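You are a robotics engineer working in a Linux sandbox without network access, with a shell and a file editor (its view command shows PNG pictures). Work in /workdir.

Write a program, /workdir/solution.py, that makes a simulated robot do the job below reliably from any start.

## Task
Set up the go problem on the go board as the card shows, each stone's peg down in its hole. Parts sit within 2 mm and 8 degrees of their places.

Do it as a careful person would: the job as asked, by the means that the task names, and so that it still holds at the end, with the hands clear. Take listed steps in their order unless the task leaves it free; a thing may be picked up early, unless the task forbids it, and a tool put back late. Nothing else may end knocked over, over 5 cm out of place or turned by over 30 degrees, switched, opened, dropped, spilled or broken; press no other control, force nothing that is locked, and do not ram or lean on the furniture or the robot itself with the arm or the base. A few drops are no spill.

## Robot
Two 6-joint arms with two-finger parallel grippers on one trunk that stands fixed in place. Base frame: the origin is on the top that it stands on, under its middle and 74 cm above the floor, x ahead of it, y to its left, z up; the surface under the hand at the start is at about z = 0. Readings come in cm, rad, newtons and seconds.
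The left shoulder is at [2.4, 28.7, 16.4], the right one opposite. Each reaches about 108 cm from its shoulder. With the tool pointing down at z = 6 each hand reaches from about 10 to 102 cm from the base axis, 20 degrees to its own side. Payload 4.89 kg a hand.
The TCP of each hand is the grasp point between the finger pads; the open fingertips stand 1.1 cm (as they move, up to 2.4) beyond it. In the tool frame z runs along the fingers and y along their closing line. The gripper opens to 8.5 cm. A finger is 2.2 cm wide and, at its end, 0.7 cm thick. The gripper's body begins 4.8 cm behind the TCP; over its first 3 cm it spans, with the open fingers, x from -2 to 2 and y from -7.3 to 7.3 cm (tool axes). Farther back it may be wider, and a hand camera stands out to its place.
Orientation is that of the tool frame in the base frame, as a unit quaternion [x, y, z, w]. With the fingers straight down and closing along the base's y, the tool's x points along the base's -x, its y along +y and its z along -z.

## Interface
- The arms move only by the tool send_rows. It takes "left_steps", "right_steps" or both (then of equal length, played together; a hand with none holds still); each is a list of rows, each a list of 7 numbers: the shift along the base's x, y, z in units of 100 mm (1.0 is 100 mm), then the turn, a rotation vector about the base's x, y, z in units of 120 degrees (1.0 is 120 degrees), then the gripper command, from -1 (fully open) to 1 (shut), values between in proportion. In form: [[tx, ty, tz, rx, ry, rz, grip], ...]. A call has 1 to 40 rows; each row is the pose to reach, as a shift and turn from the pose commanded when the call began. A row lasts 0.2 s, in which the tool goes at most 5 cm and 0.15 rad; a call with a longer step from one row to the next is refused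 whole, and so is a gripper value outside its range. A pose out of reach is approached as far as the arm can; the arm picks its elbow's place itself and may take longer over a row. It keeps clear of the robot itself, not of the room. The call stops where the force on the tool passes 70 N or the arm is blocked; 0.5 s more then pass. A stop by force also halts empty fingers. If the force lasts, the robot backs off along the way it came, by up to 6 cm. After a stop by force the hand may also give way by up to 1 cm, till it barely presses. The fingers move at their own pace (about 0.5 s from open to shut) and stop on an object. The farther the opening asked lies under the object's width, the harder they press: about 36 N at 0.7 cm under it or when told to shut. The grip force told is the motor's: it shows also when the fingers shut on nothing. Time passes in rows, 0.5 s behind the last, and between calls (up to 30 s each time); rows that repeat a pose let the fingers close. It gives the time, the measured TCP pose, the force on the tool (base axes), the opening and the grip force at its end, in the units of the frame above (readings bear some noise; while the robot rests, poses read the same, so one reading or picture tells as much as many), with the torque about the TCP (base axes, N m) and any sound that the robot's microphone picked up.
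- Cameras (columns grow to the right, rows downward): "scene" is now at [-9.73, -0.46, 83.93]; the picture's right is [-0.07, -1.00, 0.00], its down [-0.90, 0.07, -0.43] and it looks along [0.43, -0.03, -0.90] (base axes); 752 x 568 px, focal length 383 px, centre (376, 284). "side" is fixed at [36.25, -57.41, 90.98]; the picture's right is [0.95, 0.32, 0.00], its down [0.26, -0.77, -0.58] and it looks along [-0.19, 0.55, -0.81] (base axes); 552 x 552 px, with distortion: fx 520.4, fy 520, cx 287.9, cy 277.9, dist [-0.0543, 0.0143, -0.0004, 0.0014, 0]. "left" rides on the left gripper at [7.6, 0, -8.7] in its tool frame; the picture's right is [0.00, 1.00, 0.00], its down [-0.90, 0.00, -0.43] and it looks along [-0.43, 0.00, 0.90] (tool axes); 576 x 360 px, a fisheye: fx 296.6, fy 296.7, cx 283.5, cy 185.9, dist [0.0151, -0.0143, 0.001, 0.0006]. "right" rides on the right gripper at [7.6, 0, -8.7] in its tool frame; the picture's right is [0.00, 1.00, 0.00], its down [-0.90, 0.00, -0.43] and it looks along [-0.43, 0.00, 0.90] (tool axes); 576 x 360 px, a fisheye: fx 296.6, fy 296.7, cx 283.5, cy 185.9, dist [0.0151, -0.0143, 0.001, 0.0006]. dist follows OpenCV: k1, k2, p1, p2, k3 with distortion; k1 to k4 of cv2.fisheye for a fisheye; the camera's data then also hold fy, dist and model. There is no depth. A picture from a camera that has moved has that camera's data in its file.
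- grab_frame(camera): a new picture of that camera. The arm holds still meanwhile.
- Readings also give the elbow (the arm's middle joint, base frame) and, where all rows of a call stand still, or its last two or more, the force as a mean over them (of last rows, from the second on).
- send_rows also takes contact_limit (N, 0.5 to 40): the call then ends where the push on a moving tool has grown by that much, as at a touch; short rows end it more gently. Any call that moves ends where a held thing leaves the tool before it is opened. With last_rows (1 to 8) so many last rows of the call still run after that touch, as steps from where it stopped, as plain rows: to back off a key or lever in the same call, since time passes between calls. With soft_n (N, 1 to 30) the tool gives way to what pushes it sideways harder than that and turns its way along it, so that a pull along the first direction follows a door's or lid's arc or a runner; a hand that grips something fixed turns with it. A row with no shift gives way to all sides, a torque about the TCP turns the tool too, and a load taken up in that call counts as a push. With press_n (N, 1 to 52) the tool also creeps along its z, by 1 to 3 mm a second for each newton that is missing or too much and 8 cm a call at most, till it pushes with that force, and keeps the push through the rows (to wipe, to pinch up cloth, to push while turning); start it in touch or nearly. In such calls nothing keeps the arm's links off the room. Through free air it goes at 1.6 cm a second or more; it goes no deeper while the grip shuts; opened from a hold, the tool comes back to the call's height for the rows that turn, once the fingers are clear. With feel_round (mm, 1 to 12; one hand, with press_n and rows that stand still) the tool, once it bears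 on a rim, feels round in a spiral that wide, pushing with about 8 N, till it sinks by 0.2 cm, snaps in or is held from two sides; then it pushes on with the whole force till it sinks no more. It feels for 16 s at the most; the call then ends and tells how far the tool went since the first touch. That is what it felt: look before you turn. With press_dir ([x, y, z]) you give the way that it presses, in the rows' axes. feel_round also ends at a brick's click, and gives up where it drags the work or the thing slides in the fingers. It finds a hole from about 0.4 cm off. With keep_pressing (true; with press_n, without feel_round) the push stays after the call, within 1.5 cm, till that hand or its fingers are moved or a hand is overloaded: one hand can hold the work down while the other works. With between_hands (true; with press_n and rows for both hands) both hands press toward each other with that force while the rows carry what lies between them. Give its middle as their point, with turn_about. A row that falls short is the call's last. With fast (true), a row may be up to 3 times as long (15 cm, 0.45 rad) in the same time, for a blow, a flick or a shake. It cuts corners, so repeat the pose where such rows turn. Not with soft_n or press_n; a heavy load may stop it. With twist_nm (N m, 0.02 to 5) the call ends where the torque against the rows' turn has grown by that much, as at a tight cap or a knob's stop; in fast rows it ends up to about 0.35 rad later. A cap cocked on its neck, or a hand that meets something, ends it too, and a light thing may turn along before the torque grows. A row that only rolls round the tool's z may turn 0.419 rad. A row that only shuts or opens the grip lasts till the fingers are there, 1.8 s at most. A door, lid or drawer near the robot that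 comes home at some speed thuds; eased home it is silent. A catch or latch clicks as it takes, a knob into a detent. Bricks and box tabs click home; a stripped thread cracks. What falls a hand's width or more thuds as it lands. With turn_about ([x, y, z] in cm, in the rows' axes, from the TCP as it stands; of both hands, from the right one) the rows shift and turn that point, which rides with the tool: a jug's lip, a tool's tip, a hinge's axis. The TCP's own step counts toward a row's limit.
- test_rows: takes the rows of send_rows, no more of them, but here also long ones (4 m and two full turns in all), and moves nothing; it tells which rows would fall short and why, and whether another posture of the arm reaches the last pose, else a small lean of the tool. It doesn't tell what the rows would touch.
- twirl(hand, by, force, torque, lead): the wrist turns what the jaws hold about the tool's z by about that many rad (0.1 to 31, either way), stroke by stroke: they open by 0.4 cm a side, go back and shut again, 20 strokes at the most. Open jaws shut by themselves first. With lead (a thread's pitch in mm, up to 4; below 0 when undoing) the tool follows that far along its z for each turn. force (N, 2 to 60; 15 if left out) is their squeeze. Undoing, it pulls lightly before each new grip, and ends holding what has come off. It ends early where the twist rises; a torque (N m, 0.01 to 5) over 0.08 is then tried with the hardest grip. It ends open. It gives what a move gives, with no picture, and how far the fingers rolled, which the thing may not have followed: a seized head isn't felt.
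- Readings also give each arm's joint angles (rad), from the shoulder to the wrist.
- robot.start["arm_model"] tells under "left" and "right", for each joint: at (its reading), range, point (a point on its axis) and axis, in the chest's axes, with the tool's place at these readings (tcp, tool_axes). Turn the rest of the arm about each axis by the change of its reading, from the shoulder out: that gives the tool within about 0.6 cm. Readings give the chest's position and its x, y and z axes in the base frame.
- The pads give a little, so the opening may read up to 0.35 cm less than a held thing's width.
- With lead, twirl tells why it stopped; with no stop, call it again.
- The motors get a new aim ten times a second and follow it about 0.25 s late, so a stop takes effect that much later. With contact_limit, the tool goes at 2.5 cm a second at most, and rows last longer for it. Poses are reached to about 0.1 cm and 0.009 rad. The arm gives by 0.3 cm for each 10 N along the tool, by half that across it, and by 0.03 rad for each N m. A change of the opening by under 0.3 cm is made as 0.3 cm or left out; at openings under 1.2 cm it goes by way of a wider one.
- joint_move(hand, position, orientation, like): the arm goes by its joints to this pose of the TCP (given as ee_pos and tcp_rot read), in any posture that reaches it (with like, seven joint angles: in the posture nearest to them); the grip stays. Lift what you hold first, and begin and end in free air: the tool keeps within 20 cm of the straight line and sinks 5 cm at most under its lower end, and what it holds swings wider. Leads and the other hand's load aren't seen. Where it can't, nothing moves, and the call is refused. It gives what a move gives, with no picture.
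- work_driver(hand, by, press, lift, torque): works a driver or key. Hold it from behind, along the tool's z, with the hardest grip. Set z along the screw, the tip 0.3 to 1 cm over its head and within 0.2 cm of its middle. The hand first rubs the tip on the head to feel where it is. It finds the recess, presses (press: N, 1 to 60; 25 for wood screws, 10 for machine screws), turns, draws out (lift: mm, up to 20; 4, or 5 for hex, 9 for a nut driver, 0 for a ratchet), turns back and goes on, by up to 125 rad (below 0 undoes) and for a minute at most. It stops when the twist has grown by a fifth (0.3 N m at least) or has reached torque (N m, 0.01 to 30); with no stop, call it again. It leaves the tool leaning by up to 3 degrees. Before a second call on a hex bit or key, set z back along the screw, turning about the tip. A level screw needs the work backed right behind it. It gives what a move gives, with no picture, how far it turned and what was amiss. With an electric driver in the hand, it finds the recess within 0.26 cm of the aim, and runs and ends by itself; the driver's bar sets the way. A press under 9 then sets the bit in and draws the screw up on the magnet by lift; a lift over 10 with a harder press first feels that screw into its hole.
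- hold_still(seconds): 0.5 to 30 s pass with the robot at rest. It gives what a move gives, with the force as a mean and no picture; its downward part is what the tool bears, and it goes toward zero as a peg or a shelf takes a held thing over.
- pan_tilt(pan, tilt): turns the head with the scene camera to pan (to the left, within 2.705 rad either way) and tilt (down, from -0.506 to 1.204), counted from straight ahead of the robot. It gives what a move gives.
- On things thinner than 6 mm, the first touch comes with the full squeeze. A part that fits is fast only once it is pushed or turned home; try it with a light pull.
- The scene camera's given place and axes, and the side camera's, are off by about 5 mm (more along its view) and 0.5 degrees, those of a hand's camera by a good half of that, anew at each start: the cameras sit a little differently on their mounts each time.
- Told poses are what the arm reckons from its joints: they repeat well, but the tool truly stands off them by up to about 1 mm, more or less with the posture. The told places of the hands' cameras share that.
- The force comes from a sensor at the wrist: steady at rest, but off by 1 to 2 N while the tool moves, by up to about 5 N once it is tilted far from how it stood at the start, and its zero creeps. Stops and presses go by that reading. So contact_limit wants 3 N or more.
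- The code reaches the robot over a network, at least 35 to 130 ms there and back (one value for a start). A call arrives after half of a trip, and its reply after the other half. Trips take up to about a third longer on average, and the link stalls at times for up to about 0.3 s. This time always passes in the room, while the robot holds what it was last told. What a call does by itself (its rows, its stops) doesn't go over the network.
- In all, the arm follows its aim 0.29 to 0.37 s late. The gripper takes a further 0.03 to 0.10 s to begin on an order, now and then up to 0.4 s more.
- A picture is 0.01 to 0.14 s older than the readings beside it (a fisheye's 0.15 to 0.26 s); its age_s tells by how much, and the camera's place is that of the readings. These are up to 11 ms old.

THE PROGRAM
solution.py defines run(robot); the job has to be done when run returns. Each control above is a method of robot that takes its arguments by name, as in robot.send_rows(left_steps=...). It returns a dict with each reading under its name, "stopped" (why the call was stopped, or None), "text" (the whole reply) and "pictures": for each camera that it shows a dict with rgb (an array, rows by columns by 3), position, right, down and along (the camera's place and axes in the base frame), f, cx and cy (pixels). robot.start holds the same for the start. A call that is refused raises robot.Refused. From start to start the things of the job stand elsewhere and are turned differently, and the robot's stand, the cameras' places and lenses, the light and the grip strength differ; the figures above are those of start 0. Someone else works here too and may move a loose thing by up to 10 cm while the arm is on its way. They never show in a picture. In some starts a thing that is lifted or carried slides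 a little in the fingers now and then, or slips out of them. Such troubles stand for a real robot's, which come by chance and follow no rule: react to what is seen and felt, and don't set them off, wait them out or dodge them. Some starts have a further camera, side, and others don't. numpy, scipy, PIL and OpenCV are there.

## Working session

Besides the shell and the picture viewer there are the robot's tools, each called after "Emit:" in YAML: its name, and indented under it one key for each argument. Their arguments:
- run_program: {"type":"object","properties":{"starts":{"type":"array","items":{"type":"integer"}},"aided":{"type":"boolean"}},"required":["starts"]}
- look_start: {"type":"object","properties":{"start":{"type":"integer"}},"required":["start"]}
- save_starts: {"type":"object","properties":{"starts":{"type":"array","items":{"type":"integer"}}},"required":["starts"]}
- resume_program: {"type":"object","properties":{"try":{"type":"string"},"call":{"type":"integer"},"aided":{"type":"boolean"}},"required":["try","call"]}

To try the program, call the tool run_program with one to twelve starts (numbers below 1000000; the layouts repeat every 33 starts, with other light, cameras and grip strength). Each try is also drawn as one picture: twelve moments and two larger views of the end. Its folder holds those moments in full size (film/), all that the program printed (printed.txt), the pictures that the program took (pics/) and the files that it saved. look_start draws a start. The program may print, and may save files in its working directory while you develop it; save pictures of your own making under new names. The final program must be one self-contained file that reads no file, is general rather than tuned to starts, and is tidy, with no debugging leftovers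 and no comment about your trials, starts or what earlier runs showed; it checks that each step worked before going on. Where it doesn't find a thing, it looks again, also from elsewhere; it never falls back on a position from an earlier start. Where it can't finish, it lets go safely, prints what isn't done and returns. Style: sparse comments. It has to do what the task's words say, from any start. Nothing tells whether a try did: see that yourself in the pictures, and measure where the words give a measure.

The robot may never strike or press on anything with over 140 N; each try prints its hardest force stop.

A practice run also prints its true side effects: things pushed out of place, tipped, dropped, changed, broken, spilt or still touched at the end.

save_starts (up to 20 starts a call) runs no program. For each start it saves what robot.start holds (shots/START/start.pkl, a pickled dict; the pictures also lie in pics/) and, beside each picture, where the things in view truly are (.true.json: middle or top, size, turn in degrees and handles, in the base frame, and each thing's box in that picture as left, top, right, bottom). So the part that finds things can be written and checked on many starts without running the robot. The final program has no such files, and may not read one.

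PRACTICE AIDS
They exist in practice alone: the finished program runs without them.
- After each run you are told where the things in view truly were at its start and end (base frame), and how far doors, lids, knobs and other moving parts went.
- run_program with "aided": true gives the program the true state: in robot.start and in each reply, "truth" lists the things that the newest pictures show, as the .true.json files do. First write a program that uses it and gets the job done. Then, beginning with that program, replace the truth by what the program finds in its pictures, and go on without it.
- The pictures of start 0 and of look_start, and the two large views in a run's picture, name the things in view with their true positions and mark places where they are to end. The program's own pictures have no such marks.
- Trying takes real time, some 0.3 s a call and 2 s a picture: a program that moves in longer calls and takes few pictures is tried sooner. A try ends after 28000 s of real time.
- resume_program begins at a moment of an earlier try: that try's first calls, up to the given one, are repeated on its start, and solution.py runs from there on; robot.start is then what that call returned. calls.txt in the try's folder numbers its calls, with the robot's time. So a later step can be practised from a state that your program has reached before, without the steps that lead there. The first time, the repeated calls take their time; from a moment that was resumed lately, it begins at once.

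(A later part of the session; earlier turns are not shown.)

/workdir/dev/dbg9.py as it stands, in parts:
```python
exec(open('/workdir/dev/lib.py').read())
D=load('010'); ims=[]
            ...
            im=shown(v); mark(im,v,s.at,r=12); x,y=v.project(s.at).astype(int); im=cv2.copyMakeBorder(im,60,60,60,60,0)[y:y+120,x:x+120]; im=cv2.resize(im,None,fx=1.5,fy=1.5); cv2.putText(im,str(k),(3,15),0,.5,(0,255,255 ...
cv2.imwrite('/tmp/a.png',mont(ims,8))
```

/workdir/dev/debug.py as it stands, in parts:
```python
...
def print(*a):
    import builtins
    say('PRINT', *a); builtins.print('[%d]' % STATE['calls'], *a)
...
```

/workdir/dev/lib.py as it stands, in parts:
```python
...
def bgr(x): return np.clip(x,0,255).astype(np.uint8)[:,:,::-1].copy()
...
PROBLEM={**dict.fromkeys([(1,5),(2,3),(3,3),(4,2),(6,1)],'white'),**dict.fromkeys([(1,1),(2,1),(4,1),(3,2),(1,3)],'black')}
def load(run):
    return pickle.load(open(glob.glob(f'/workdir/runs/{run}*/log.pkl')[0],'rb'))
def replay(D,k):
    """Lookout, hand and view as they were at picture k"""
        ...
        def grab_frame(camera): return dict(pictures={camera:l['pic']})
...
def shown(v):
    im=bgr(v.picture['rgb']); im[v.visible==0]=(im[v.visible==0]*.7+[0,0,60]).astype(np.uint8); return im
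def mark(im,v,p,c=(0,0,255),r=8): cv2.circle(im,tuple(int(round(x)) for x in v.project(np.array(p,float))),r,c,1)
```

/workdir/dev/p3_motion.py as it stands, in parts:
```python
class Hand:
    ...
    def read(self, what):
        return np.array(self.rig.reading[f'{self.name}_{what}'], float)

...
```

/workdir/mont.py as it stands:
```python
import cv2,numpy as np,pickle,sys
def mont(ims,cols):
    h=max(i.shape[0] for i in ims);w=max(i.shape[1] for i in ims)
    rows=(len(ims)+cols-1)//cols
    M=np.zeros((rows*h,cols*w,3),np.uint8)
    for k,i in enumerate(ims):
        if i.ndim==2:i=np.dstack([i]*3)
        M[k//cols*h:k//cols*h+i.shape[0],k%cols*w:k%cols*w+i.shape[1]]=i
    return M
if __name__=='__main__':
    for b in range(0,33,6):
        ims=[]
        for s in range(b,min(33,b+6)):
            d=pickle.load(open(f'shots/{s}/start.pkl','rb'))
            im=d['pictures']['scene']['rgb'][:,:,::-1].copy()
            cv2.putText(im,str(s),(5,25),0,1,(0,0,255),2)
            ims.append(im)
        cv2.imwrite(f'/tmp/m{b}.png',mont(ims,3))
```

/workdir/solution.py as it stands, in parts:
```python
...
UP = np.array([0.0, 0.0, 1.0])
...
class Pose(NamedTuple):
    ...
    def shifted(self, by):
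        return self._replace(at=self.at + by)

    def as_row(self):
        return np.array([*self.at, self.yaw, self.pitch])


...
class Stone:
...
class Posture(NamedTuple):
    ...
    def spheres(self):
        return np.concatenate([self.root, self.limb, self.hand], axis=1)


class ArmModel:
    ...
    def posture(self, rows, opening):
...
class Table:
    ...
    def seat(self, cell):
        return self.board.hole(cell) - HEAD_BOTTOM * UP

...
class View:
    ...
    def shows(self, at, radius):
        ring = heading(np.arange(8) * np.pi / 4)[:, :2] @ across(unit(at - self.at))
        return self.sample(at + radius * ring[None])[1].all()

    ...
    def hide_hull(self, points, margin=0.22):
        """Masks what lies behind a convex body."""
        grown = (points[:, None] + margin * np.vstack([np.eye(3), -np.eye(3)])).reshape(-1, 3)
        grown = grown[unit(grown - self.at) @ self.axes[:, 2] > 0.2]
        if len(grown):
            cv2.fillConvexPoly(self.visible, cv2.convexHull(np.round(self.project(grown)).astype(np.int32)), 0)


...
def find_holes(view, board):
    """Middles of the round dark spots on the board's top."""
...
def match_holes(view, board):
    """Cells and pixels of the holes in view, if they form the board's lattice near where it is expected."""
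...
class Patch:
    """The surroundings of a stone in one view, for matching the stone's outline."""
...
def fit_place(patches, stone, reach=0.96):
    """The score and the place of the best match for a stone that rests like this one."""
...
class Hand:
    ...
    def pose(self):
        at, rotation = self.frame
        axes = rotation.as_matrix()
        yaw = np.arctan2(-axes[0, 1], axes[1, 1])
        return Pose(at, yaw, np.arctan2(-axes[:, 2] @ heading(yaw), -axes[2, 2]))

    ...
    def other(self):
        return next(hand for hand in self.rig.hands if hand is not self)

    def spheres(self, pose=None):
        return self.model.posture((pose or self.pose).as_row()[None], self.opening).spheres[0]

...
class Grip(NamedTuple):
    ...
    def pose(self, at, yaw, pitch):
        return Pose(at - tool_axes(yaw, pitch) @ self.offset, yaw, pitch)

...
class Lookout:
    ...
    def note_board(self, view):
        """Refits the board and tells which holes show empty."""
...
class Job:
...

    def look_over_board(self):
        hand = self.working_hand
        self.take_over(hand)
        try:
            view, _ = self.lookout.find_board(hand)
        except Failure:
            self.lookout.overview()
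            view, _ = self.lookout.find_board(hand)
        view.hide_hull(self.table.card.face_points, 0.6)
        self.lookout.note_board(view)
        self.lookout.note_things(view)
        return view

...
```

Emit:
run_program:
  starts: [0,10,14,6]
  aided: true

```text
start 0: the program ran to its end; ended at 538 s after 384 calls; force stops 0; side effects: none; picture: runs/013_start0/film.png
truly, at the start (base frame, cm): go board middle [33.7, -1.7, 1.4], turned -90.0 degrees; black go stone middle [33.5, 17.6, 1.1], turned -110.0 degrees; black go stone middle [24.7, 39.3, 1.1], turned -167.0 degrees; black go stone middle [27.5, 16.6, 1.1], turned 142.0 degrees; black go stone middle [16.7, 26.1, 1.1], turned -7.0 degrees; black go stone middle [25.0, 25.2, 1.1], turned 91.0 degrees; white go stone middle [24.5, -37.4, 1.1], turned -167.0 degrees; white go stone middle [36.2, -23.3, 1.1], turned -111.0 degrees; white go stone middle [20.5, -36.8, 1.1], turned -147.0 degrees; white go stone middle [14.8, -22.8, 1.1], turned 104.0 degrees; white go stone middle [16.5, 5.9, 1.1], turned -83.0 degrees; go problem card middle [60.4, -1.2, 13.3], turned -91.0 degrees; stone rack middle [25.5, -26.0, 1.2], turned -90.0 degrees; stone rack middle [31.2, 32.3, 1.2], turned -89.0 degrees
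truly, at the end (base frame, cm): go board middle [33.7, -1.7, 1.4], turned -90.0 degrees; black go stone middle [30.9, 6.6, 3.0], turned -80.0 degrees; black go stone middle [25.2, 6.7, 3.0], turned 54.0 degrees; black go stone middle [28.0, 1.0, 3.0], turned 55.0 degrees; black go stone middle [25.2, -1.8, 3.0], turned 59.0 degrees; black go stone middle [25.3, 3.8, 3.0], turned 167.0 degrees; white go stone middle [25.2, -7.4, 3.0], turned -48.0 degrees; white go stone middle [30.8, 3.9, 3.0], turned -74.0 degrees; white go stone middle [28.0, -1.8, 3.0], turned -147.0 degrees; white go stone middle [30.8, 1.1, 3.0], turned 89.0 degrees; white go stone middle [36.4, 6.6, 3.0], turned -136.0 degrees
[167] Trying again: the fingers did not get the stone by its rim.
[384] Not done: white on E3, white on G2
[384] Traceback (most recent call last):
  File "solution.py", line 1730, in run
    try: _run(Spy(robot))
         ~~~~^^^^^^^^^^^^
  File "solution.py", line 1647, in run
    job.work()
    ~~~~~~~~^^
  File "solution.py", line 1614, in work
    self.handle(stone)
    ~~~~~~~~~~~^^^^^^^
  File "solution.py", line 1470, in handle
    patches = self.measure(stone, hands)
  File "solution.py", line 1462, in measure
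    patches = self.lookout.measure(hand, stone)
  File "solution.py", line 1690, in new
    r = old(self, *a, **k)
  File "solution.py", line 1338, in measure
    (score, best), (second, _) = fit_stone(patches, stone)[:2]
                                 ~~~~~~~~~^^^^^^^^^^^^^^^^
  File "solution.py", line 1705, in fit_stone
    r = _fs(p, s); say('  fits', ' '.join('%d:%.2f' % (round(f.tilt / DEG), c) for c, f in r)); return r
  File "solution.py", line 774, in fit_stone
    for tilt, height in heights + [(UPRIGHT, -HEAD_BOTTOM)] * (stone.floor > 1):
                                  ~~~~~~~~~~~~~~~~~~~~~~~~~~^~~~~~~~~~~~~~~~~~~
TypeError: can't multiply sequence by non-int of type 'numpy.bool'

[384] calls 384 pics 90 real 1805 cpu 69

start 10: the program ran to its end; ended at 542 s after 412 calls; force stops 0; side effects: none; picture: runs/013_start10/film.png
truly, at the start (base frame, cm): go board middle [34.0, 4.6, 1.4], turned -87.0 degrees; black go stone middle [31.1, 28.5, 1.1], turned -30.0 degrees; black go stone middle [15.3, 17.2, 1.1], turned 109.0 degrees; black go stone middle [37.6, 38.6, 1.1], turned -137.0 degrees; black go stone middle [26.2, 22.7, 1.1], turned 99.0 degrees; black go stone middle [27.7, 45.2, 1.1], turned 8.0 degrees; white go stone middle [37.1, -24.9, 1.1], turned 179.0 degrees; white go stone middle [16.0, -7.8, 1.1], turned 103.0 degrees; white go stone middle [13.7, -15.1, 1.1], turned -72.0 degrees; white go stone middle [34.2, -20.0, 1.1], turned 105.0 degrees; white go stone middle [16.3, -2.4, 1.1], turned -117.0 degrees; go problem card middle [60.4, 5.0, 13.3], turned -90.0 degrees; stone rack middle [25.2, 32.9, 1.2], turned -95.0 degrees
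truly, at the end (base frame, cm): go board middle [34.0, 4.6, 1.4], turned -87.0 degrees; black go stone middle [28.3, 7.1, 3.0], turned -107.0 degrees; black go stone middle [25.6, 4.3, 3.0], turned 86.0 degrees; black go stone middle [25.3, 9.8, 3.0], turned 162.0 degrees; black go stone middle [25.1, 12.6, 3.0], turned -98.0 degrees; black go stone middle [30.7, 12.8, 3.0], turned -80.0 degrees; white go stone middle [28.4, 4.4, 3.0], turned -151.0 degrees; white go stone middle [31.1, 7.3, 3.0], turned 131.0 degrees; white go stone middle [30.9, 10.1, 3.0], turned -49.0 degrees; white go stone middle [25.9, -1.4, 3.0], turned 135.0 degrees; white go stone middle [36.4, 13.2, 3.0], turned -83.0 degrees
[78] Trying again: the fingers did not get the stone by its rim.
[412] Not done: white on B6
[412] Traceback (most recent call last):
  File "solution.py", line 1730, in run
    try: _run(Spy(robot))
         ~~~~^^^^^^^^^^^^
  File "solution.py", line 1647, in run
    job.work()
    ~~~~~~~~^^
  File "solution.py", line 1614, in work
    self.handle(stone)
    ~~~~~~~~~~~^^^^^^^
  File "solution.py", line 1470, in handle
    patches = self.measure(stone, hands)
  File "solution.py", line 1462, in measure
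    patches = self.lookout.measure(hand, stone)
  File "solution.py", line 1690, in new
    r = old(self, *a, **k)
  File "solution.py", line 1338, in measure
    (score, best), (second, _) = fit_stone(patches, stone)[:2]
                                 ~~~~~~~~~^^^^^^^^^^^^^^^^
  File "solution.py", line 1705, in fit_stone
    r = _fs(p, s); say('  fits', ' '.join('%d:%.2f' % (round(f.tilt / DEG), c) for c, f in r)); return r
  File "solution.py", line 774, in fit_stone
    for tilt, height in heights + [(UPRIGHT, -HEAD_BOTTOM)] * (stone.floor > 1):
                                  ~~~~~~~~~~~~~~~~~~~~~~~~~~^~~~~~~~~~~~~~~~~~~
TypeError: can't multiply sequence by non-int of type 'numpy.bool'

[412] calls 412 pics 97 real 1830 cpu 65

start 14: the program ran to its end; ended at 643 s after 464 calls; force stops 0; side effects: none; picture: runs/013_start14/film.png
truly, at the start (base frame, cm): go board middle [33.4, 5.0, 1.4], turned -90.0 degrees; black go stone middle [14.4, 12.4, 1.1], turned -44.0 degrees; black go stone middle [15.8, 2.3, 1.1], turned -50.0 degrees; black go stone middle [13.3, 25.8, 1.1], turned 60.0 degrees; black go stone middle [24.2, 42.0, 1.1], turned -147.0 degrees; black go stone middle [33.1, 23.7, 1.1], turned 104.0 degrees; white go stone middle [38.3, -12.8, 1.1], turned 42.0 degrees; white go stone middle [22.6, -31.9, 1.1], turned -109.0 degrees; white go stone middle [37.4, -33.4, 1.0], turned 84.0 degrees; white go stone middle [26.8, -16.2, 1.0], turned 66.0 degrees; white go stone middle [13.2, -3.5, 1.1], turned -44.0 degrees; go problem card middle [59.4, 6.2, 13.3], turned -89.0 degrees; stone rack middle [25.5, 31.0, 1.2], turned -90.0 degrees; stone rack middle [31.9, -25.3, 1.2], turned -99.0 degrees
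truly, at the end (base frame, cm): go board middle [33.4, 5.0, 1.4], turned -90.0 degrees; black go stone middle [30.6, 13.4, 3.0], turned 33.0 degrees; black go stone middle [25.0, 10.6, 3.0], turned -109.0 degrees; black go stone middle [27.8, 7.8, 3.0], turned -45.0 degrees; black go stone middle [25.0, 5.0, 3.0], turned 11.0 degrees; black go stone middle [25.0, 13.4, 3.0], turned 28.0 degrees; white go stone middle [30.6, 10.6, 3.0], turned 72.0 degrees; white go stone middle [27.8, 5.0, 3.0], turned -57.0 degrees; white go stone middle [30.6, 7.8, 3.0], turned 101.0 degrees; white go stone middle [25.0, -0.6, 3.0], turned -151.0 degrees; white go stone middle [36.2, 13.4, 3.0], turned -54.0 degrees
[123] Trying again: the fingers met something.
[355] Trying again: the fingers met something.
[366] Trying again: the stone is no longer there.
[390] Trying again: the fingers met something.
[419] Trying again: the fingers met something.
[464] All 10 stones are in their holes.
[464] calls 464 pics 111 real 2127 cpu 89

start 6: the program ran to its end; ended at 506 s after 372 calls; force stops 0; side effects: none; picture: runs/013_start6/film.png
truly, at the start (base frame, cm): go board middle [32.4, 5.7, 1.4], turned 83.0 degrees; black go stone middle [22.7, 45.1, 1.1], turned -58.0 degrees; black go stone middle [32.2, 33.6, 1.1], turned 9.0 degrees; black go stone middle [36.3, 36.9, 1.1], turned -164.0 degrees; black go stone middle [39.3, 25.7, 1.1], turned -43.0 degrees; black go stone middle [14.9, 32.6, 1.1], turned -59.0 degrees; white go stone middle [27.3, -33.4, 1.1], turned -88.0 degrees; white go stone middle [20.5, -34.1, 1.1], turned 58.0 degrees; white go stone middle [31.4, -14.5, 0.8], turned -172.0 degrees; white go stone middle [17.5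, -14.8, 1.1], turned 97.0 degrees; white go stone middle [32.4, -21.7, 1.1], turned -172.0 degrees; go problem card middle [60.3, 6.1, 13.3], turned -89.0 degrees; stone rack middle [25.5, 31.0, 1.2], turned -90.0 degrees; stone rack middle [25.5, -21.0, 1.2], turned -90.0 degrees
truly, at the end (base frame, cm): go board middle [32.4, 5.7, 1.4], turned 83.0 degrees; black go stone middle [34.1, -3.0, 3.0], turned -138.0 degrees; black go stone middle [40.0, -1.0, 3.0], turned 92.0 degrees; black go stone middle [37.6, 2.2, 3.0], turned 120.0 degrees; black go stone middle [39.7, -3.7, 3.0], turned -80.0 degrees; black go stone middle [40.7, 4.7, 3.0], turned 170.0 degrees; white go stone middle [28.5, -2.3, 3.0], turned -139.0 degrees; white go stone middle [34.8, 2.5, 3.0], turned -179.0 degrees; white go stone middle [34.5, -0.2, 3.0], turned -87.0 degrees; white go stone middle [41.4, 10.2, 3.0], turned 22.0 degrees; white go stone middle [38.0, 5.0, 3.0], turned -89.0 degrees
[132] Trying again: the stone is no longer there.
[247] Trying again: the place for the stone does not stay free.
[372] Not done: white on B6
[372] Traceback (most recent call last):
  File "solution.py", line 1730, in run
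    try: _run(Spy(robot))
         ~~~~^^^^^^^^^^^^
  File "solution.py", line 1647, in run
    job.work()
    ~~~~~~~~^^
  File "solution.py", line 1614, in work
    self.handle(stone)
    ~~~~~~~~~~~^^^^^^^
  File "solution.py", line 1470, in handle
    patches = self.measure(stone, hands)
  File "solution.py", line 1462, in measure
    patches = self.lookout.measure(hand, stone)
  File "solution.py", line 1690, in new
    r = old(self, *a, **k)
  File "solution.py", line 1338, in measure
    (score, best), (second, _) = fit_stone(patches, stone)[:2]
                                 ~~~~~~~~~^^^^^^^^^^^^^^^^
  File "solution.py", line 1705, in fit_stone
    r = _fs(p, s); say('  fits', ' '.join('%d:%.2f' % (round(f.tilt / DEG), c) for c, f in r)); return r
  File "solution.py", line 774, in fit_stone
    for tilt, height in heights + [(UPRIGHT, -HEAD_BOTTOM)] * (stone.floor > 1):
                                  ~~~~~~~~~~~~~~~~~~~~~~~~~~^~~~~~~~~~~~~~~~~~~
TypeError: can't multiply sequence by non-int of type 'numpy.bool'

[372] calls 372 pics 94 real 1720 cpu 64
```

```bash
cd /workdir; ls runs | tail -4; for r in runs/013*; do tail -1 $r/events.txt; done
```

```text
013_start0
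013_start10
013_start14
013_start6
[384/90] {'send_rows': [179, 1193, 491], 'test_rows': [90, 173, 0], 'grab_frame': [90, 224, 0], 'send_rows/limit': [25, 148, 46]}
[412/97] {'send_rows': [195, 1199, 494], 'test_rows': [93, 164, 0], 'grab_frame': [97, 245, 0], 'send_rows/limit': [27, 159, 48]}
[464/111] {'send_rows': [208, 1401, 594], 'test_rows': [117, 216, 0], 'grab_frame': [111, 260, 0], 'send_rows/limit': [28, 163, 48]}
[372/94] {'send_rows': [165, 1112, 465], 'test_rows': [91, 175, 0], 'grab_frame': [94, 237, 0], 'send_rows/limit': [22, 134, 41]}
```

```bash
cd /workdir; cat > dev/ev.sh <<'E'
#!/bin/sh
# compact event listing
sed -e 's/  */ /g' -e 's/\[ /[/g' -e 's/ \]/]/g' -e 's/cellNone//' -e 's/truth /T:/' "$1/events.txt" | grep -v -e '^ *File' -e '^ *[~^]' -e '^ [a-z(].*[=(]' | cut -c1-170
E
chmod +x dev/ev.sh; dev/ev.sh runs/013_start0 | tail -n +11 | grep -v "fits" | head -110
```

```text
[64/19] measure right white [35.96 -23.18 1.1] t0 y0 
[70/21] is white [36.18 -23.28 1.3] t0 y0  2 T:white [36.2, -23.3, 1.1] t0
[70/21] plan c0.3 right idle25 y119 p0 off[0. 0. 1.99] h1.0 o3.2 -> (2, 3) y157 p0 o3.2 s0.15
[77/22] picked at [36.16 -23.26 1.3] op 2.08
[80/23] held [30.88 3.88 7.6] T:white [30.9, 3.9, 7.4] t0 op 2.08
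[82/23] peck [-0.01 -0.01 0.1] F [-0.08 0.18 0.5]
[85/24] left white [30.81 3.88 3.21] t0 y0 cell(2, 3) T:white [30.8, 3.9, 3.0] t0
[89/24] measure left black [24.73 39.49 1.1] t0 y0 
[95/26] is black [24.71 39.33 1.3] t0 y0  2 T:black [24.7, 39.3, 1.1] t0
[95/26] plan c1.6 left idle25 y172 p-14 off[0.55 0. 1.99] h1.0 o3.2 -> (1, 1) y29 p-14 o3.2 s0.27
[102/27] picked at [24.71 39.31 1.3] op 2.08
[105/28] held [25.12 6.66 7.71] T:black [25.1, 6.7, 7.5] t0 op 2.08
[107/28] peck [0.04 -0.02 0.64] F [0. 0. -0.4]
[108/28] peck [0.04 -0.03 0.43] F [0.66 0.54 -0.2]
[111/29] left black [25.22 6.58 3.19] t0 y0 cell(1, 1) T:black [25.2, 6.7, 3.0] t0
[111/29] measure left white [16.55 6.08 1.1] t0 y0 
[117/31] is white [16.49 5.84 1.3] t0 y0  2 T:white [16.5, 5.9, 1.1] t0
[117/31] plan c0.4 left idle25 y-14 p0 off[0. 0. 1.99] h1.0 o3.2 -> (1, 5) y-67 p0 o3.2 s0.15
[124/32] picked at [16.51 5.84 1.3] op 2.08
[127/33] held [36.4 6.63 7.75] T:white [36.4, 6.7, 7.5] t0 op 2.08
[129/33] peck [0.01 0. 0.12] F [-0.37 0.15 -0.2]
[132/34] left white [36.43 6.6 3.21] t0 y0 cell(1, 5) T:white [36.4, 6.6, 3.0] t0
[132/34] measure left black [34.12 16.8 1.1] t0 y0 
[138/36] is black [33.52 17.56 1.3] t0 y0  2 T:black [33.5, 17.6, 1.1] t0
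[138/36] plan c0.5 left idle25 y60 p0 off[0. 0. 1.99] h1.0 o3.2 -> (1, 3) y90 p0 o3.2 s0.15
[145/37] picked at [33.52 17.56 1.3] op 2.08
[148/38] held [30.79 6.6 7.77] T:black [30.8, 6.6, 7.5] t0 op 2.08
[150/38] peck [-0.01 -0.02 0.17] F [0.3 0.2 -0.4]
[153/39] left black [30.82 6.62 3.21] t0 y0 cell(1, 3) T:black [30.9, 6.6, 3.0] t0
[153/39] measure left black [27.46 16.77 1.1] t0 y0 
[159/41] is black [27.52 16.57 1.3] t0 y0  2 T:black [27.5, 16.6, 1.1] t0
[159/41] plan c0.5 left idle25 y-29 p0 off[0. 0. 1.99] h1.0 o3.2 -> (2, 1) y-89 p0 o3.2 s0.15
[167/42] PRINT Trying again: the fingers did not get the stone by its rim.
[175/44] measure right white [24.45 -37.52 1.1] t0 y0 
[181/46] is white [24.45 -37.41 1.3] t0 y0  2 T:white [24.5, -37.4, 1.1] t0
[181/46] plan c1.4 right idle25 y202 p-14 off[0.3 0. 1.99] h1.0 o3.2 -> (6, 1) y-37 p-14 o3.2 s0.33
[188/47] picked at [24.41 -37.41 1.3] op 2.08
[191/48] held [25.11 -7.41 7.68] T:white [25.0, -7.4, 7.4] t0 op 2.08
[193/48] peck [0.04 0.04 0.69] F [1.49 -0.63 1.3]
[194/48] peck [0.07 0.04 0.5] F [2.58 -0.42 1.7]
[195/48] peck [0.06 0.04 0.34] F [1.26 -0.17 0.3]
[198/49] left white [25.26 -7.34 3.19] t0 y0 cell(6, 1) T:white [25.2, -7.4, 3.0] t0
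[198/49] measure right white [14.69 -22.99 1.1] t0 y0 
[204/51] is white [14.77 -22.77 1.3] t0 y0  2 T:white [14.8, -22.8, 1.1] t0
[204/51] plan c1.3 right idle25 y105 p14 off[-0.3 0. 1.99] h1.0 o3.2 -> (3, 3) y90 p14 o3.2 s0.33
[211/52] picked at [14.77 -22.75 1.3] op 2.08
[214/53] held [30.76 1.06 7.6] T:white [30.7, 1.0, 7.4] t1 op 2.08
[216/53] peck [0.04 -0. 0.38] F [-1.3 -0.1 0.2]
[219/54] left white [30.84 1.06 3.18] t0 y0 cell(3, 3) T:white [30.8, 1.1, 3.0] t0
[221/54] measure left black [25.37 25.43 1.1] t0 y0 
[227/56] is black [25.05 25.19 1.3] t0 y0  2 T:black [25.0, 25.2, 1.1] t0
[227/56] plan c2.6 left idle25 y14 p0 off[0. 0. 1.99] h1.0 o3.2 -> (2, 1) y89 p0 o3.2 s0.15
[234/57] picked at [25.05 25.21 1.3] op 2.08
[237/58] held [25.21 3.84 7.66] T:black [25.2, 3.9, 7.4] t0 op 2.08
[239/58] peck [-0.01 -0.02 0.18] F [0.2 0.6 -0.3]
[242/59] left black [25.22 3.81 3.18] t0 y0 cell(2, 1) T:black [25.3, 3.8, 3.0] t0
[242/59] measure left black [23.93 21.05 1.1] t0 y0 
[251/62] is black [23.71 20.99 0.8] t180 y0  3 T:black [23.7, 21.0, 1.1] t180
[251/62] plan c6.5 left idle25 y202 p56 off[-0.55 0. 2.19] h1.0 o3.2 -> 90 y262 p-34 o3.2 s0.18
[258/63] picked at [23.69 21.01 0.8] op 2.08
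[265/64] measure left black [46. 42. 1.05] t90 y0 
[274/67] is black [46.3 41.9 1.05] t90 y260  3 T:black [46.4, 42.1, 1.1] t90
[274/67] plan c3.6 left idle25 y440 p-21 off[0. 0. 2.19] h1.0 o3.2 -> 49 y315 p20 o3.2 s0.00
[281/68] picked at [46.3 41.88 1.05] op 2.12
[288/69] measure left black [48. 32. 1.] t49 y0 
[298/72] is black [48.04 31.82 1.] t49 y140  3 T:black [48.2, 31.7, 0.8] t49
[298/72] plan c1.9 left idle25 y310 p-42 off[0.3 0. 1.99] h1.0 o3.2 -> (3, 2) y172 p7 o3.2 s0.32
[305/73] picked at [48.02 31.8 1.] op 2.16
[308/74] held [27.91 1.08 7.72] T:black [27.9, 1.1, 7.5] t8 op 2.16
[310/74] peck [-0.04 -0.01 0.74] F [0.26 -0.47 0.4]
[311/74] peck [-0.03 -0.01 0.74] F [1.51 -1.52 5.]
[312/74] peck [-0.04 -0.07 0.62] F [1.18 -2.87 2.7]
[313/74] peck [-0.04 -0.1 0.44] F [0.54 -1.84 0.1]
[316/75] left black [28.03 1. 3.25] t0 y0 cell(3, 2) T:black [28.0, 1.0, 3.0] t0
[319/75] measure right white [20.14 -36.69 1.1] t0 y0 
[325/77] is white [20.44 -36.79 1.3] t0 y0  2 T:white [20.5, -36.8, 1.1] t0
[327/77] plan c1.9 left idle14 y-89 p0 off[0. 0. 1.99] h1.0 o3.2 -> (4, 2) y-89 p0 o3.2 s0.15
[334/78] picked at [20.46 -36.91 1.3] op 2.04
[337/79] held [28.11 -1.78 7.77] T:white [28.1, -1.7, 7.5] t0 op 2.04
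[339/79] peck [0.07 0. 0.12] F [-0.2 -0.7 -0.2]
[342/80] left white [28.04 -1.8 3.26] t0 y0 cell(4, 2) T:white [28.0, -1.8, 3.0] t0
[344/80] measure left black [16.56 26.1 1.1] t0 y0 
[350/82] is black [16.7 26.06 1.3] t0 y0  2 T:black [16.7, 26.1, 1.1] t0
[350/82] plan c1.4 left idle25 y-67 p14 off[-0.3 0. 1.99] h1.0 o3.2 -> (4, 1) y0 p14 o3.2 s0.33
[357/83] picked at [16.7 26.04 1.3] op 2.08
[360/84] held [25.2 -1.83 7.7] T:black [25.2, -1.8, 7.5] t0 op 2.08
[362/84] peck [0.05 -0.01 0.35] F [-0.8 -0.3 -1.]
[365/85] left black [25.22 -1.84 3.25] t0 y0 cell(4, 1) T:black [25.2, -1.8, 3.0] t0
[371/87] left white [25.2 -7.41 3.17] t0 y0  T:white [25.2, -7.4, 3.0] t0
[371/87] inspected 9
[374/88] left white [28.04 -1.8 3.24] t0 y0  T:white [28.0, -1.8, 3.0] t0
[374/88] inspected 7
[376/88] measure right white [25.24 -7.04 3.94] t0 y0 
[384/90] PRINT Not done: white on E3, white on G2
[384/90] PRINT Traceback (most recent call last):
TypeError: can't multiply sequence by non-int of type 'numpy.bool'

[384/90] PRINT calls 384 pics 90 real 1805 cpu 69
[384/90] {'send_rows': [179, 1193, 491], 'test_rows': [90, 173, 0], 'grab_frame': [90, 224, 0], 'send_rows/limit': [25, 148, 46]}
```

```bash
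cd /workdir; sed -n 158,170p runs/013_start0/calls.txt | tr '\n' ';'; echo; for s in 10 14 6; do echo == $s; dev/ev.sh runs/013_start$s | grep -B5 -A5 -e "PRINT Trying" -e STOP -e refused | grep -v fits; done; python3 - <<'E'
exec(open('/workdir/dev/lib.py').read())
D=load('013_start0'); ims=[]
for k in (41,42):
    lo,h,v=replay(D,k); ims.append(bgr(v.picture['rgb'])); print([ (t['centre'],t['tilt']) for t in D['log'][k]['truth'] if 'black' in t['name']])
D=load('013_start10')
for k in (21,22):
    lo,h,v=replay(D,k); ims.append(bgr(v.picture['rgb'])); print([ (t['centre'],t['tilt']) for t in D['log'][k]['truth'] if 'white' in t['name']])
cv2.imwrite('/tmp/a.png',mont(ims,2))
E
```

```text
158 196.7 s send_rows;159 196.8 s grab_frame;160 198.5 s test_rows;161 199.9 s send_rows;162 200.0 s grab_frame;163 201.3 s send_rows;164 203.5 s send_rows;165 204.7 s send_rows;166 205.9 s send_rows;167 207.5 s send_rows;168 207.6 s test_rows;169 209.2 s send_rows;170 209.3 s grab_frame;
== 10
 white [13.76 -15.03 1.1] t0 y0  n2
[64/19] measure right white [16.31 -2.28 1.1] t0 y0 
[70/21] is white [16.36 -2.35 1.3] t0 y0  2 T:white [16.3, -2.4, 1.1] t0
[70/21] plan c0.4 right idle25 y-42 p0 off[0. 0. 1.99] h1.0 o3.2 -> (2, 3) y265 p0 o3.2 s0.15
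[78/22] PRINT Trying again: the fingers did not get the stone by its rim.
[87/24] measure left black [27.73 45.07 1.1] t0 y0 
[93/26] is black [27.69 45.22 1.3] t0 y0  2 T:black [27.7, 45.2, 1.1] t0
[93/26] plan c0.8 left idle25 y-19 p7 off[0. 0. 2.19] h0.8 o3.2 -> (1, 3) y250 p7 o3.2 s0.08
[100/27] picked at [27.71 45.22 1.3] op 2.07
== 14
[106/29] left white [36.16 13.36 3.21] t0 y0 cell(1, 5) T:white [36.2, 13.4, 3.0] t0
[109/29] measure left black [24. 42.18 1.1] t0 y0 
[115/31] is black [24.21 41.97 1.3] t0 y0  2 T:black [24.2, 42.0, 1.1] t0
[117/31] plan c1.7 right idle25 y67 p0 off[0. 0. 1.99] h1.0 o3.2 -> (1, 1) y59 p0 o3.2 s0.15
[123/32] PRINT Trying again: the fingers met something.
[124/32] refused right hand would fall short: row 1, 2, 3, 4 (row 1: the arm would meet the other arm; short by 4.1 cm and 0.244 rad; another posture of the arm reache
[130/34] measure right white [26.73 -16.47 1.1] t0 y0 
[139/37] is white [26.46 -16.12 1.05] t90 y156  3 T:white [26.8, -16.2, 1.0] t90
[139/37] plan c3.6 right idle25 y156 p0 off[0. 0. 2.19] h1.0 o3.2 -> 49 y142 p-41 o3.2 s0.01
--
[339/81] left white [27.74 4.93 3.21] t0 y0 cell(4, 2) T:white [27.8, 5.0, 3.0] t0
[341/81] measure left black [24.19 41.97 1.3] t0 y0 
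[347/83] is black [24.21 42.01 1.3] t0 y0  2 T:black [24.2, 42.0, 1.1] t0
[349/83] plan c2.0 right idle25 y82 p0 off[0. 0. 1.99] h1.0 o3.2 -> (4, 1) y7 p0 o3.2 s0.15
[355/84] PRINT Trying again: the fingers met something.
[363/86] measure left black [23.93 38.82 1.1] t0 y0 
[366/87] PRINT Trying again: the stone is no longer there.
[374/89] measure right black [24.19 41.99 1.3] t0 y0 
[384/92] is black [24.15 41.95 1.3] t0 y0  3 T:black [24.2, 42.0, 1.1] t0
[384/92] plan c1.0 right idle25 y240 p0 off[0. 0. 1.99] h1.0 o3.2 -> (4, 1) y180 p0 o3.2 s0.15
[390/93] PRINT Trying again: the fingers met something.
[399/95] measure left black [24.19 41.91 1.3] t0 y0 
[411/99] is black [24.23 41.93 1.3] t0 y0  4 T:black [24.2, 42.0, 1.1] t0
[413/99] plan c1.9 right idle25 y67 p0 off[0. 0. 1.99] h1.0 o3.2 -> (4, 1) y7 p0 o3.2 s0.15
[419/100] PRINT Trying again: the fingers met something.
[420/100] refused right hand would fall short: row 1, 2, 3, 4 (row 1: the arm would meet the other arm; short by 4.0 cm and 0.227 rad; another posture of the arm reache
[428/102] measure left black [24.21 41.95 1.3] t0 y0 
[437/105] is black [24.19 41.91 1.3] t0 y0  3 T:black [24.2, 42.0, 1.1] t0
[437/105] plan c1.8 left idle25 y209 p-14 off[0. 0. 2.19] h0.8 o3.2 -> (4, 1) y7 p-14 o3.2 s0.21
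== 6
[121/32] picked at [36.33 36.95 1.3] op 2.09
[124/33] held [37.56 2.27 7.72] T:black [37.5, 2.2, 7.5] t0 op 2.09
[126/33] peck [-0.04 -0.02 0.12] F [-0.31 0.06 -0.3]
[129/34] left black [37.64 2.21 3.23] t0 y0 cell(3, 2) T:black [37.6, 2.2, 3.0] t0
[129/34] measure left black [26.34 21.2 1.1] t0 y0 
[132/35] PRINT Trying again: the stone is no longer there.
[138/37] measure left black [31.61 33.93 1.1] t0 y0 
[144/39] is black [32.25 33.65 1.3] t0 y0  2 T:black [32.2, 33.6, 1.1] t0
[144/39] plan c0.8 left idle25 y360 p0 off[0. 0. 1.99] h1.0 o3.2 -> (2, 1) y82 p0 o3.2 s0.15
[151/40] picked at [32.25 33.63 1.3] op 2.09
--
[223/56] picked at [31.55 -14.51 1.] op 2.24
[229/58] other place True white [41.45 10.24 3.11] t0 y0 cell(6, 1)
[235/60] other place True white [41.45 10.21 3.13] t0 y0 cell(6, 1)
[241/62] other place True white [41.43 10.22 3.12] t0 y0 cell(6, 1)
[247/64] other place True white [41.42 10.24 3.1] t0 y0 cell(6, 1)
[247/64] PRINT Trying again: the place for the stone does not stay free.
[253/66] other place False white [42. -36. 1.] t49 y0 
[260/67] measure right white [17.51 -14.75 1.1] t0 y0 
[266/69] is white [17.49 -14.76 1.3] t0 y0  2 T:white [17.5, -14.8, 1.1] t0
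[266/69] plan c0.4 right idle25 y165 p0 off[0. 0. 1.99] h1.0 o3.2 -> (6, 1) y90 p0 o3.2 s0.15
[([30.9, 6.6, 3.0], 0), ([25.2, 6.7, 3.0], 0), ([27.5, 16.6, 1.1], 0), ([16.7, 26.1, 1.1], 0), ([25.0, 25.2, 1.1], 0)]
[([30.9, 6.6, 3.0], 0), ([25.2, 6.7, 3.0], 0), ([23.7, 21.0, 1.1], 180), ([16.7, 26.1, 1.1], 0), ([25.0, 25.2, 1.1], 0)]
[([37.1, -24.9, 1.1], 0), ([16.0, -7.8, 1.1], 0), ([13.7, -15.1, 1.1], 0), ([34.2, -20.0, 1.1], 0), ([16.3, -2.4, 1.1], 0)]
[([37.1, -24.9, 1.1], 0), ([16.0, -7.8, 1.1], 0), ([13.7, -15.1, 1.1], 0), ([34.2, -20.0, 1.1], 0), ([16.6, 6.0, 1.1], 90)]
```

View /tmp/a.png

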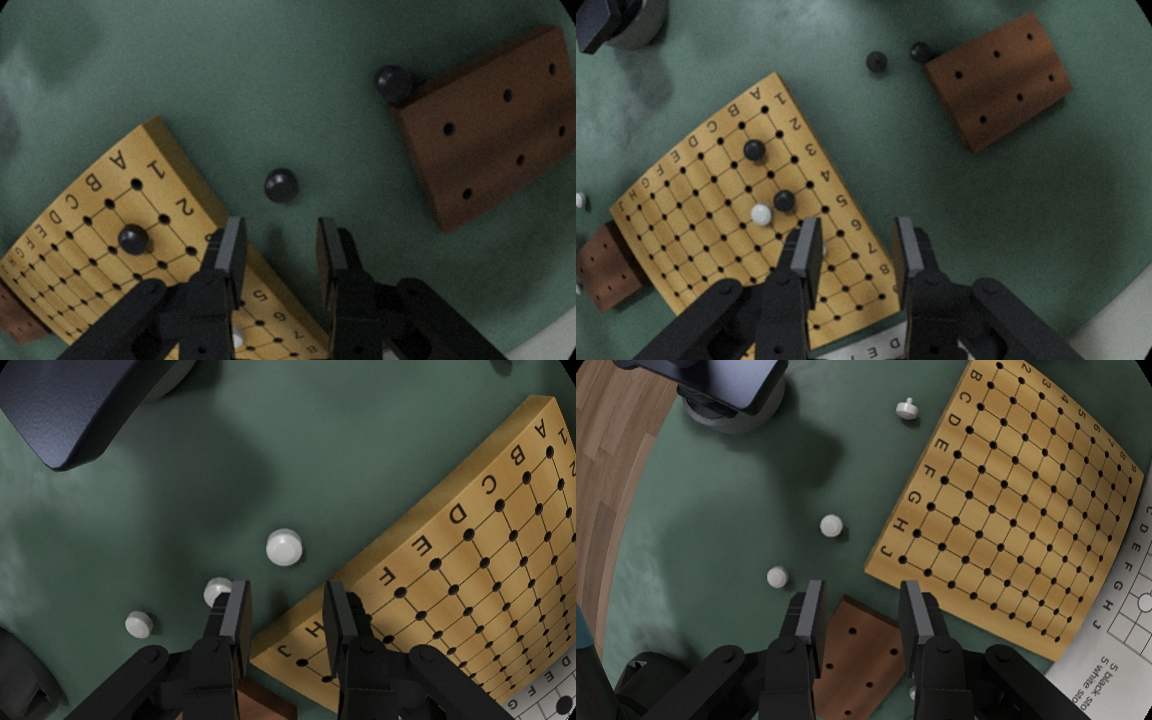

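```bash
cd /workdir; sed -n 70,79p runs/013_start10/calls.txt | tr '\n' ';'; echo; cat > dev/dbg9.py <<'E'
exec(open('/workdir/dev/lib.py').read())
for r in ('013_start0','013_start10','013_start14','013_start6'):
    D=load(r)
    for k,l in enumerate(D['log']):
        if l['tag'] in('inspect','look_over_board') and k>len(D['log'])-7:
            lo,h,v=replay(D,k); v.hide_hull(lo.table.card.face_points,.6); lo.note_board(v)
            out=[]
            for c in PROBLEM:
                s=Stone(PROBLEM[c],lo.table.seat(c),floor=2.8,measured=True)
                if v.shows(s.at,1.3):
                    sc,seen=fit_place([Patch(v,s)],s,0.64); out.append('%s%.2f/%.2f'%(s.colour[0],sc,np.linalg.norm(seen.at-s.at)))
            print(r,k,'d%.0f'%np.linalg.norm(v.at-s.at),len(v.empty_cells),' '.join(out))
D=load('013_start14')
for k in (31,83,92,99):
    lo,h,v=replay(D,k); rig=lo.rig
    for dz in (0,-2.5,-5.5):
        row=h.pose.shifted(dz*UP).as_row()[None]; p=h.model.posture(row,3.2)
        a,b=p.spheres[0][:,None],h.other.spheres()[None]
        G=np.linalg.norm(a[...,:3]-b[...,:3],axis=-1)-a[...,3]-b[...,3]; i,j=np.unravel_index(G.argmin(),G.shape)
        print(k,h.name,dz,G.min().round(1),i,j,end=' | ')
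    print()
D=load('013_start6'); ims=[]
for k in (56,58):
    lo,h,v=replay(D,k); v.hide_hull(lo.table.card.face_points,.6); im=shown(v); print(h.pose,len(find_holes(v,lo.table.board)),match_holes(v,lo.table.board) is None)
    for p in find_holes(v,lo.table.board): mark(im,v,p,(0,255,0),3)
    ims.append(im)
cv2.imwrite('/tmp/a.png',mont(ims,2))
E
python3 dev/dbg9.py; dev/ev.sh runs/013_start6 | grep -A1 "^.21[0-9]"
cat > dev/exp2.py <<'E'
def run(robot):
    def tr(tag):
        r=robot.grab_frame(camera='right'); print(tag,[(t['centre'],t['tilt']) for t in r['truth'] if 'white' in t['name'] and t['centre'][1]>-5])
    s=robot.start; print(s['right_ee_pos'],s['right_opening'],s.get('stopped'))
    tr('down')
    r=robot.send_rows(right_steps=[[0,0,0,0,0,0,1-1.3/4.25]]); print(r['right_opening'],r['right_ee_pos'],r['right_contact_force'],r['text'][-200:])
    tr('shut')
E
cp dev/exp2.py solution.py
```

```text
70 79.0 s grab_frame;71 80.7 s test_rows;72 82.8 s send_rows;73 82.9 s grab_frame;74 84.1 s send_rows;75 86.0 s send_rows;76 87.1 s send_rows;77 88.2 s send_rows;78 89.7 s send_rows;79 89.9 s test_rows;
013_start0 85 d36 68 w0.64/0.04 w0.62/0.16 w0.62/0.07 w0.62/0.11 w0.57/0.19 b0.68/0.06 b0.70/0.02 b0.62/0.04 b0.59/0.06 b0.62/0.03
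013_start0 86 d25 41 w0.63/0.08 w0.61/0.10 w0.66/0.10 w0.62/0.16 b0.82/0.06 b0.81/0.07 b0.78/0.03 b0.73/0.04 b0.67/0.10
013_start0 87 d22 52 w0.65/0.09 w0.63/0.07 w0.60/0.16 w0.49/0.27 b0.76/0.06 b0.68/0.07 b0.71/0.08 b0.71/0.04
013_start10 91 d36 67 w0.72/0.08 w0.71/0.06 w0.74/0.06 w0.73/0.02 w0.65/0.16 b0.78/0.06 b0.75/0.02 b0.71/0.02 b0.70/0.02 b0.74/0.06
013_start10 92 d34 69 w0.58/0.15 w0.53/0.18 w0.55/0.06 w0.48/0.12 w0.39/0.24 b0.71/0.13 b0.70/0.04 b0.67/0.03 b0.68/0.06 b0.77/0.14
013_start10 93 d22 54 w0.78/0.06 w0.62/0.14 w0.66/0.02 b0.82/0.11 b0.71/0.06 b0.81/0.12
013_start10 94 d26 54 w0.66/0.21 w0.69/0.09 w0.69/0.12 w0.71/0.12 w0.70/0.14 b0.81/0.11 b0.80/0.07
013_start14 108 d35 66 w0.71/0.02 w0.69/0.06 w0.70/0.03 w0.68/0.14 w0.62/0.18 b0.76/0.06 b0.77/0.06 b0.71/0.04 b0.70/0.09 b0.74/0.08
013_start14 109 d26 44 w0.68/0.10 w0.67/0.12 w0.72/0.07 w0.70/0.13 b0.83/0.06 b0.83/0.11 b0.82/0.10 b0.76/0.03
013_start14 110 d27 47 w0.69/0.08 w0.71/0.08 w0.73/0.07 w0.70/0.06 b0.80/0.04 b0.78/0.04
013_start6 89 d36 66 w0.60/0.13 w0.63/0.12 w0.64/0.08 w0.65/0.04 w0.58/0.06 b0.58/0.04 b0.58/0.06 b0.53/0.02 b0.54/0.04 b0.60/0.04
013_start6 90 d21 46 w0.64/0.10 w0.68/0.06 w0.60/0.06 w0.59/0.15 b0.71/0.06 b0.72/0.04 b0.67/0.03 b0.73/0.03
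013_start6 91 d26 33 w0.43/0.16 w0.57/0.13 w0.64/0.12 b0.64/0.03 b0.67/0.12 b0.72/0.08 b0.72/0.08
31 right 0 2.2 59 7 | 31 right -2.5 2.0 59 7 | 31 right -5.5 1.8 34 10 | 
83 right 0 3.3 34 11 | 83 right -2.5 2.5 34 10 | 83 right -5.5 1.8 34 10 | 
92 right 0 3.1 34 11 | 92 right -2.5 2.3 34 10 | 92 right -5.5 1.7 34 10 | 
99 right 0 2.3 59 7 | 99 right -2.5 2.1 59 7 | 99 right -5.5 1.9 34 10 | 
Pose(at=array([40.93,  9.89,  9.89]), yaw=np.float64(-2.744826698394027), pitch=np.float64(0.6098918186138771)) 5 True
Pose(at=array([40.87, 10.03,  9.8 ]), yaw=np.float64(-2.7476041826745745), pitch=np.float64(0.6139841410738913)) 5 True
[212/54] fits 49:0.63 90:0.50 180:0.49 0:0.37
[216/55] fits 49:0.66 180:0.53 0:0.50 90:0.46
[216/55] is white [31.55 -14.49 1.] t49 y340  3 T:white [31.4, -14.5, 0.8] t49
[216/55] plan c2.5 right idle25 y540 p-14 off[-0.75 0. 2.19] h0.9 o3.2 -> (6, 1) y202 p35 o3.2 s0.11
[223/56] picked at [31.55 -14.51 1.] op 2.24
```

View /tmp/a.png

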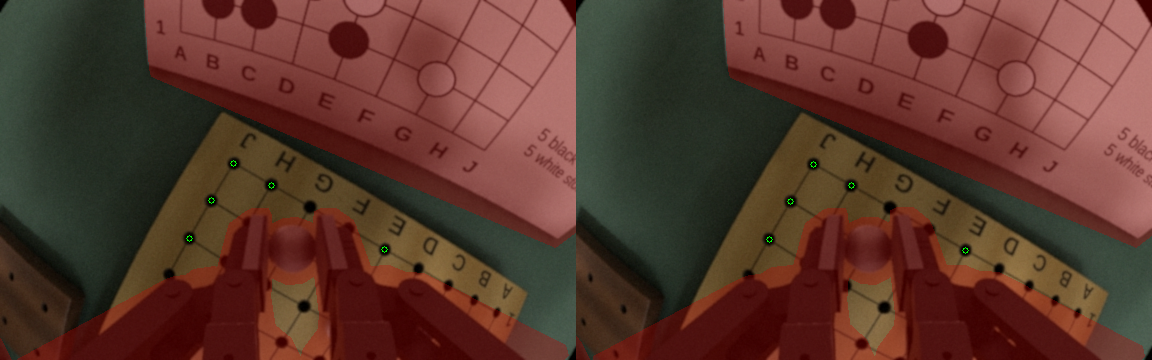

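Emit:
resume_program:
  try: "013_start10"
  call: 75
  aided: true

```text
start 10: the program ran to its end; ended at 87 s after 3 calls; force stops 0; side effects: none; picture: runs/014_start10/film.png
truly, at the start (base frame, cm): go board middle [34.0, 4.6, 1.4], turned -87.0 degrees; black go stone middle [31.1, 28.5, 1.1], turned -30.0 degrees; black go stone middle [15.3, 17.2, 1.1], turned 109.0 degrees; black go stone middle [37.6, 38.6, 1.1], turned -137.0 degrees; black go stone middle [26.2, 22.7, 1.1], turned 99.0 degrees; black go stone middle [27.7, 45.2, 1.1], turned 8.0 degrees; white go stone middle [37.1, -24.9, 1.1], turned 179.0 degrees; white go stone middle [16.0, -7.8, 1.1], turned 103.0 degrees; white go stone middle [13.7, -15.1, 1.1], turned -72.0 degrees; white go stone middle [34.2, -20.0, 1.1], turned 105.0 degrees; white go stone middle [16.3, -2.4, 1.1], turned -117.0 degrees; go problem card middle [60.4, 5.0, 13.3], turned -90.0 degrees; stone rack middle [25.2, 32.9, 1.2], turned -95.0 degrees
truly, at the end (base frame, cm): go board middle [34.0, 4.6, 1.4], turned -87.0 degrees; black go stone middle [31.1, 28.5, 1.1], turned -30.0 degrees; black go stone middle [15.3, 17.2, 1.1], turned 109.0 degrees; black go stone middle [37.6, 38.6, 1.1], turned -137.0 degrees; black go stone middle [26.2, 22.7, 1.1], turned 99.0 degrees; black go stone middle [27.7, 45.2, 1.1], turned 8.0 degrees; white go stone middle [37.1, -24.9, 1.1], turned 179.0 degrees; white go stone middle [16.0, -7.8, 1.1], turned 103.0 degrees; white go stone middle [13.7, -15.1, 1.1], turned -72.0 degrees; white go stone middle [34.2, -20.0, 1.1], turned 105.0 degrees; white go stone middle [16.6, 6.0, 1.1], turned 15.0 degrees; stone rack middle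 [25.5, -21.0, 1.2], turned -90.0 degrees; stone rack middle [25.2, 32.9, 1.2], turned -95.0 degrees; go problem card middle [60.4, 5.0, 13.3], turned -90.0 degrees
[16.28, -2.4, 3.22] 3.2 None
down [([16.6, 6.0, 1.1], 90)]
1.29 [16.28, -2.4, 3.23] [0.2, -0.3, 0.6] .59]
right joints allow a turn about the tool's z of: [1.222, -4.712]
chest position: [0.01, -0.0, 16.38]
chest axes: [[1.0, 0.0, 0.0], [0.0, 1.0, 0.0], [0.0, 0.0, 1.0]]
head pan, tilt: [0.155, 1.134]
shut [([16.6, 6.0, 1.1], 90)]
```

```bash
cd /workdir; cat > solution.py <<'E'
def run(robot):
    s=robot.start; print(s['right_ee_pos'],s['right_opening'])
    r=robot.grab_frame(camera='right'); print([(t['centre'],t['tilt']) for t in r['truth'] if 'white' in t['name'] and t['centre'][1]>-5])
    r=robot.hold_still(seconds=1)
    r=robot.grab_frame(camera='right'); print([(t['centre'],t['tilt']) for t in r['truth'] if 'white' in t['name'] and t['centre'][1]>-5])
E
```

```text
(no output)
```

Emit:
resume_program:
  try: "013_start10"
  call: 74
  aided: true

```text
start 10: the program ran to its end; ended at 86 s after 3 calls; force stops 0; side effects: none; picture: runs/015_start10/film.png
truly, at the start (base frame, cm): go board middle [34.0, 4.6, 1.4], turned -87.0 degrees; black go stone middle [31.1, 28.5, 1.1], turned -30.0 degrees; black go stone middle [15.3, 17.2, 1.1], turned 109.0 degrees; black go stone middle [37.6, 38.6, 1.1], turned -137.0 degrees; black go stone middle [26.2, 22.7, 1.1], turned 99.0 degrees; black go stone middle [27.7, 45.2, 1.1], turned 8.0 degrees; white go stone middle [37.1, -24.9, 1.1], turned 179.0 degrees; white go stone middle [16.0, -7.8, 1.1], turned 103.0 degrees; white go stone middle [13.7, -15.1, 1.1], turned -72.0 degrees; white go stone middle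 [34.2, -20.0, 1.1], turned 105.0 degrees; white go stone middle [16.3, -2.4, 1.1], turned -117.0 degrees; go problem card middle [60.4, 5.0, 13.3], turned -90.0 degrees; stone rack middle [25.2, 32.9, 1.2], turned -95.0 degrees
truly, at the end (base frame, cm): go board middle [34.0, 4.6, 1.4], turned -87.0 degrees; black go stone middle [31.1, 28.5, 1.1], turned -30.0 degrees; black go stone middle [15.3, 17.2, 1.1], turned 109.0 degrees; black go stone middle [37.6, 38.6, 1.1], turned -137.0 degrees; black go stone middle [26.2, 22.7, 1.1], turned 99.0 degrees; black go stone middle [27.7, 45.2, 1.1], turned 8.0 degrees; white go stone middle [37.1, -24.9, 1.1], turned 179.0 degrees; white go stone middle [16.0, -7.8, 1.1], turned 103.0 degrees; white go stone middle [13.7, -15.1, 1.1], turned -72.0 degrees; white go stone middle [34.2, -20.0, 1.1], turned 105.0 degrees; white go stone middle [16.6, 6.0, 1.1], turned 15.0 degrees; stone rack middle [25.5, -21.0, 1.2], turned -90.0 degrees; stone rack middle [25.2, 32.9, 1.2], turned -95.0 degrees; go problem card middle [60.4, 5.0, 13.3], turned -90.0 degrees
[16.32, -2.32, 6.26] 3.2
[([16.6, 6.0, 1.1], 88)]
[([16.6, 6.0, 1.1], 90)]
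```

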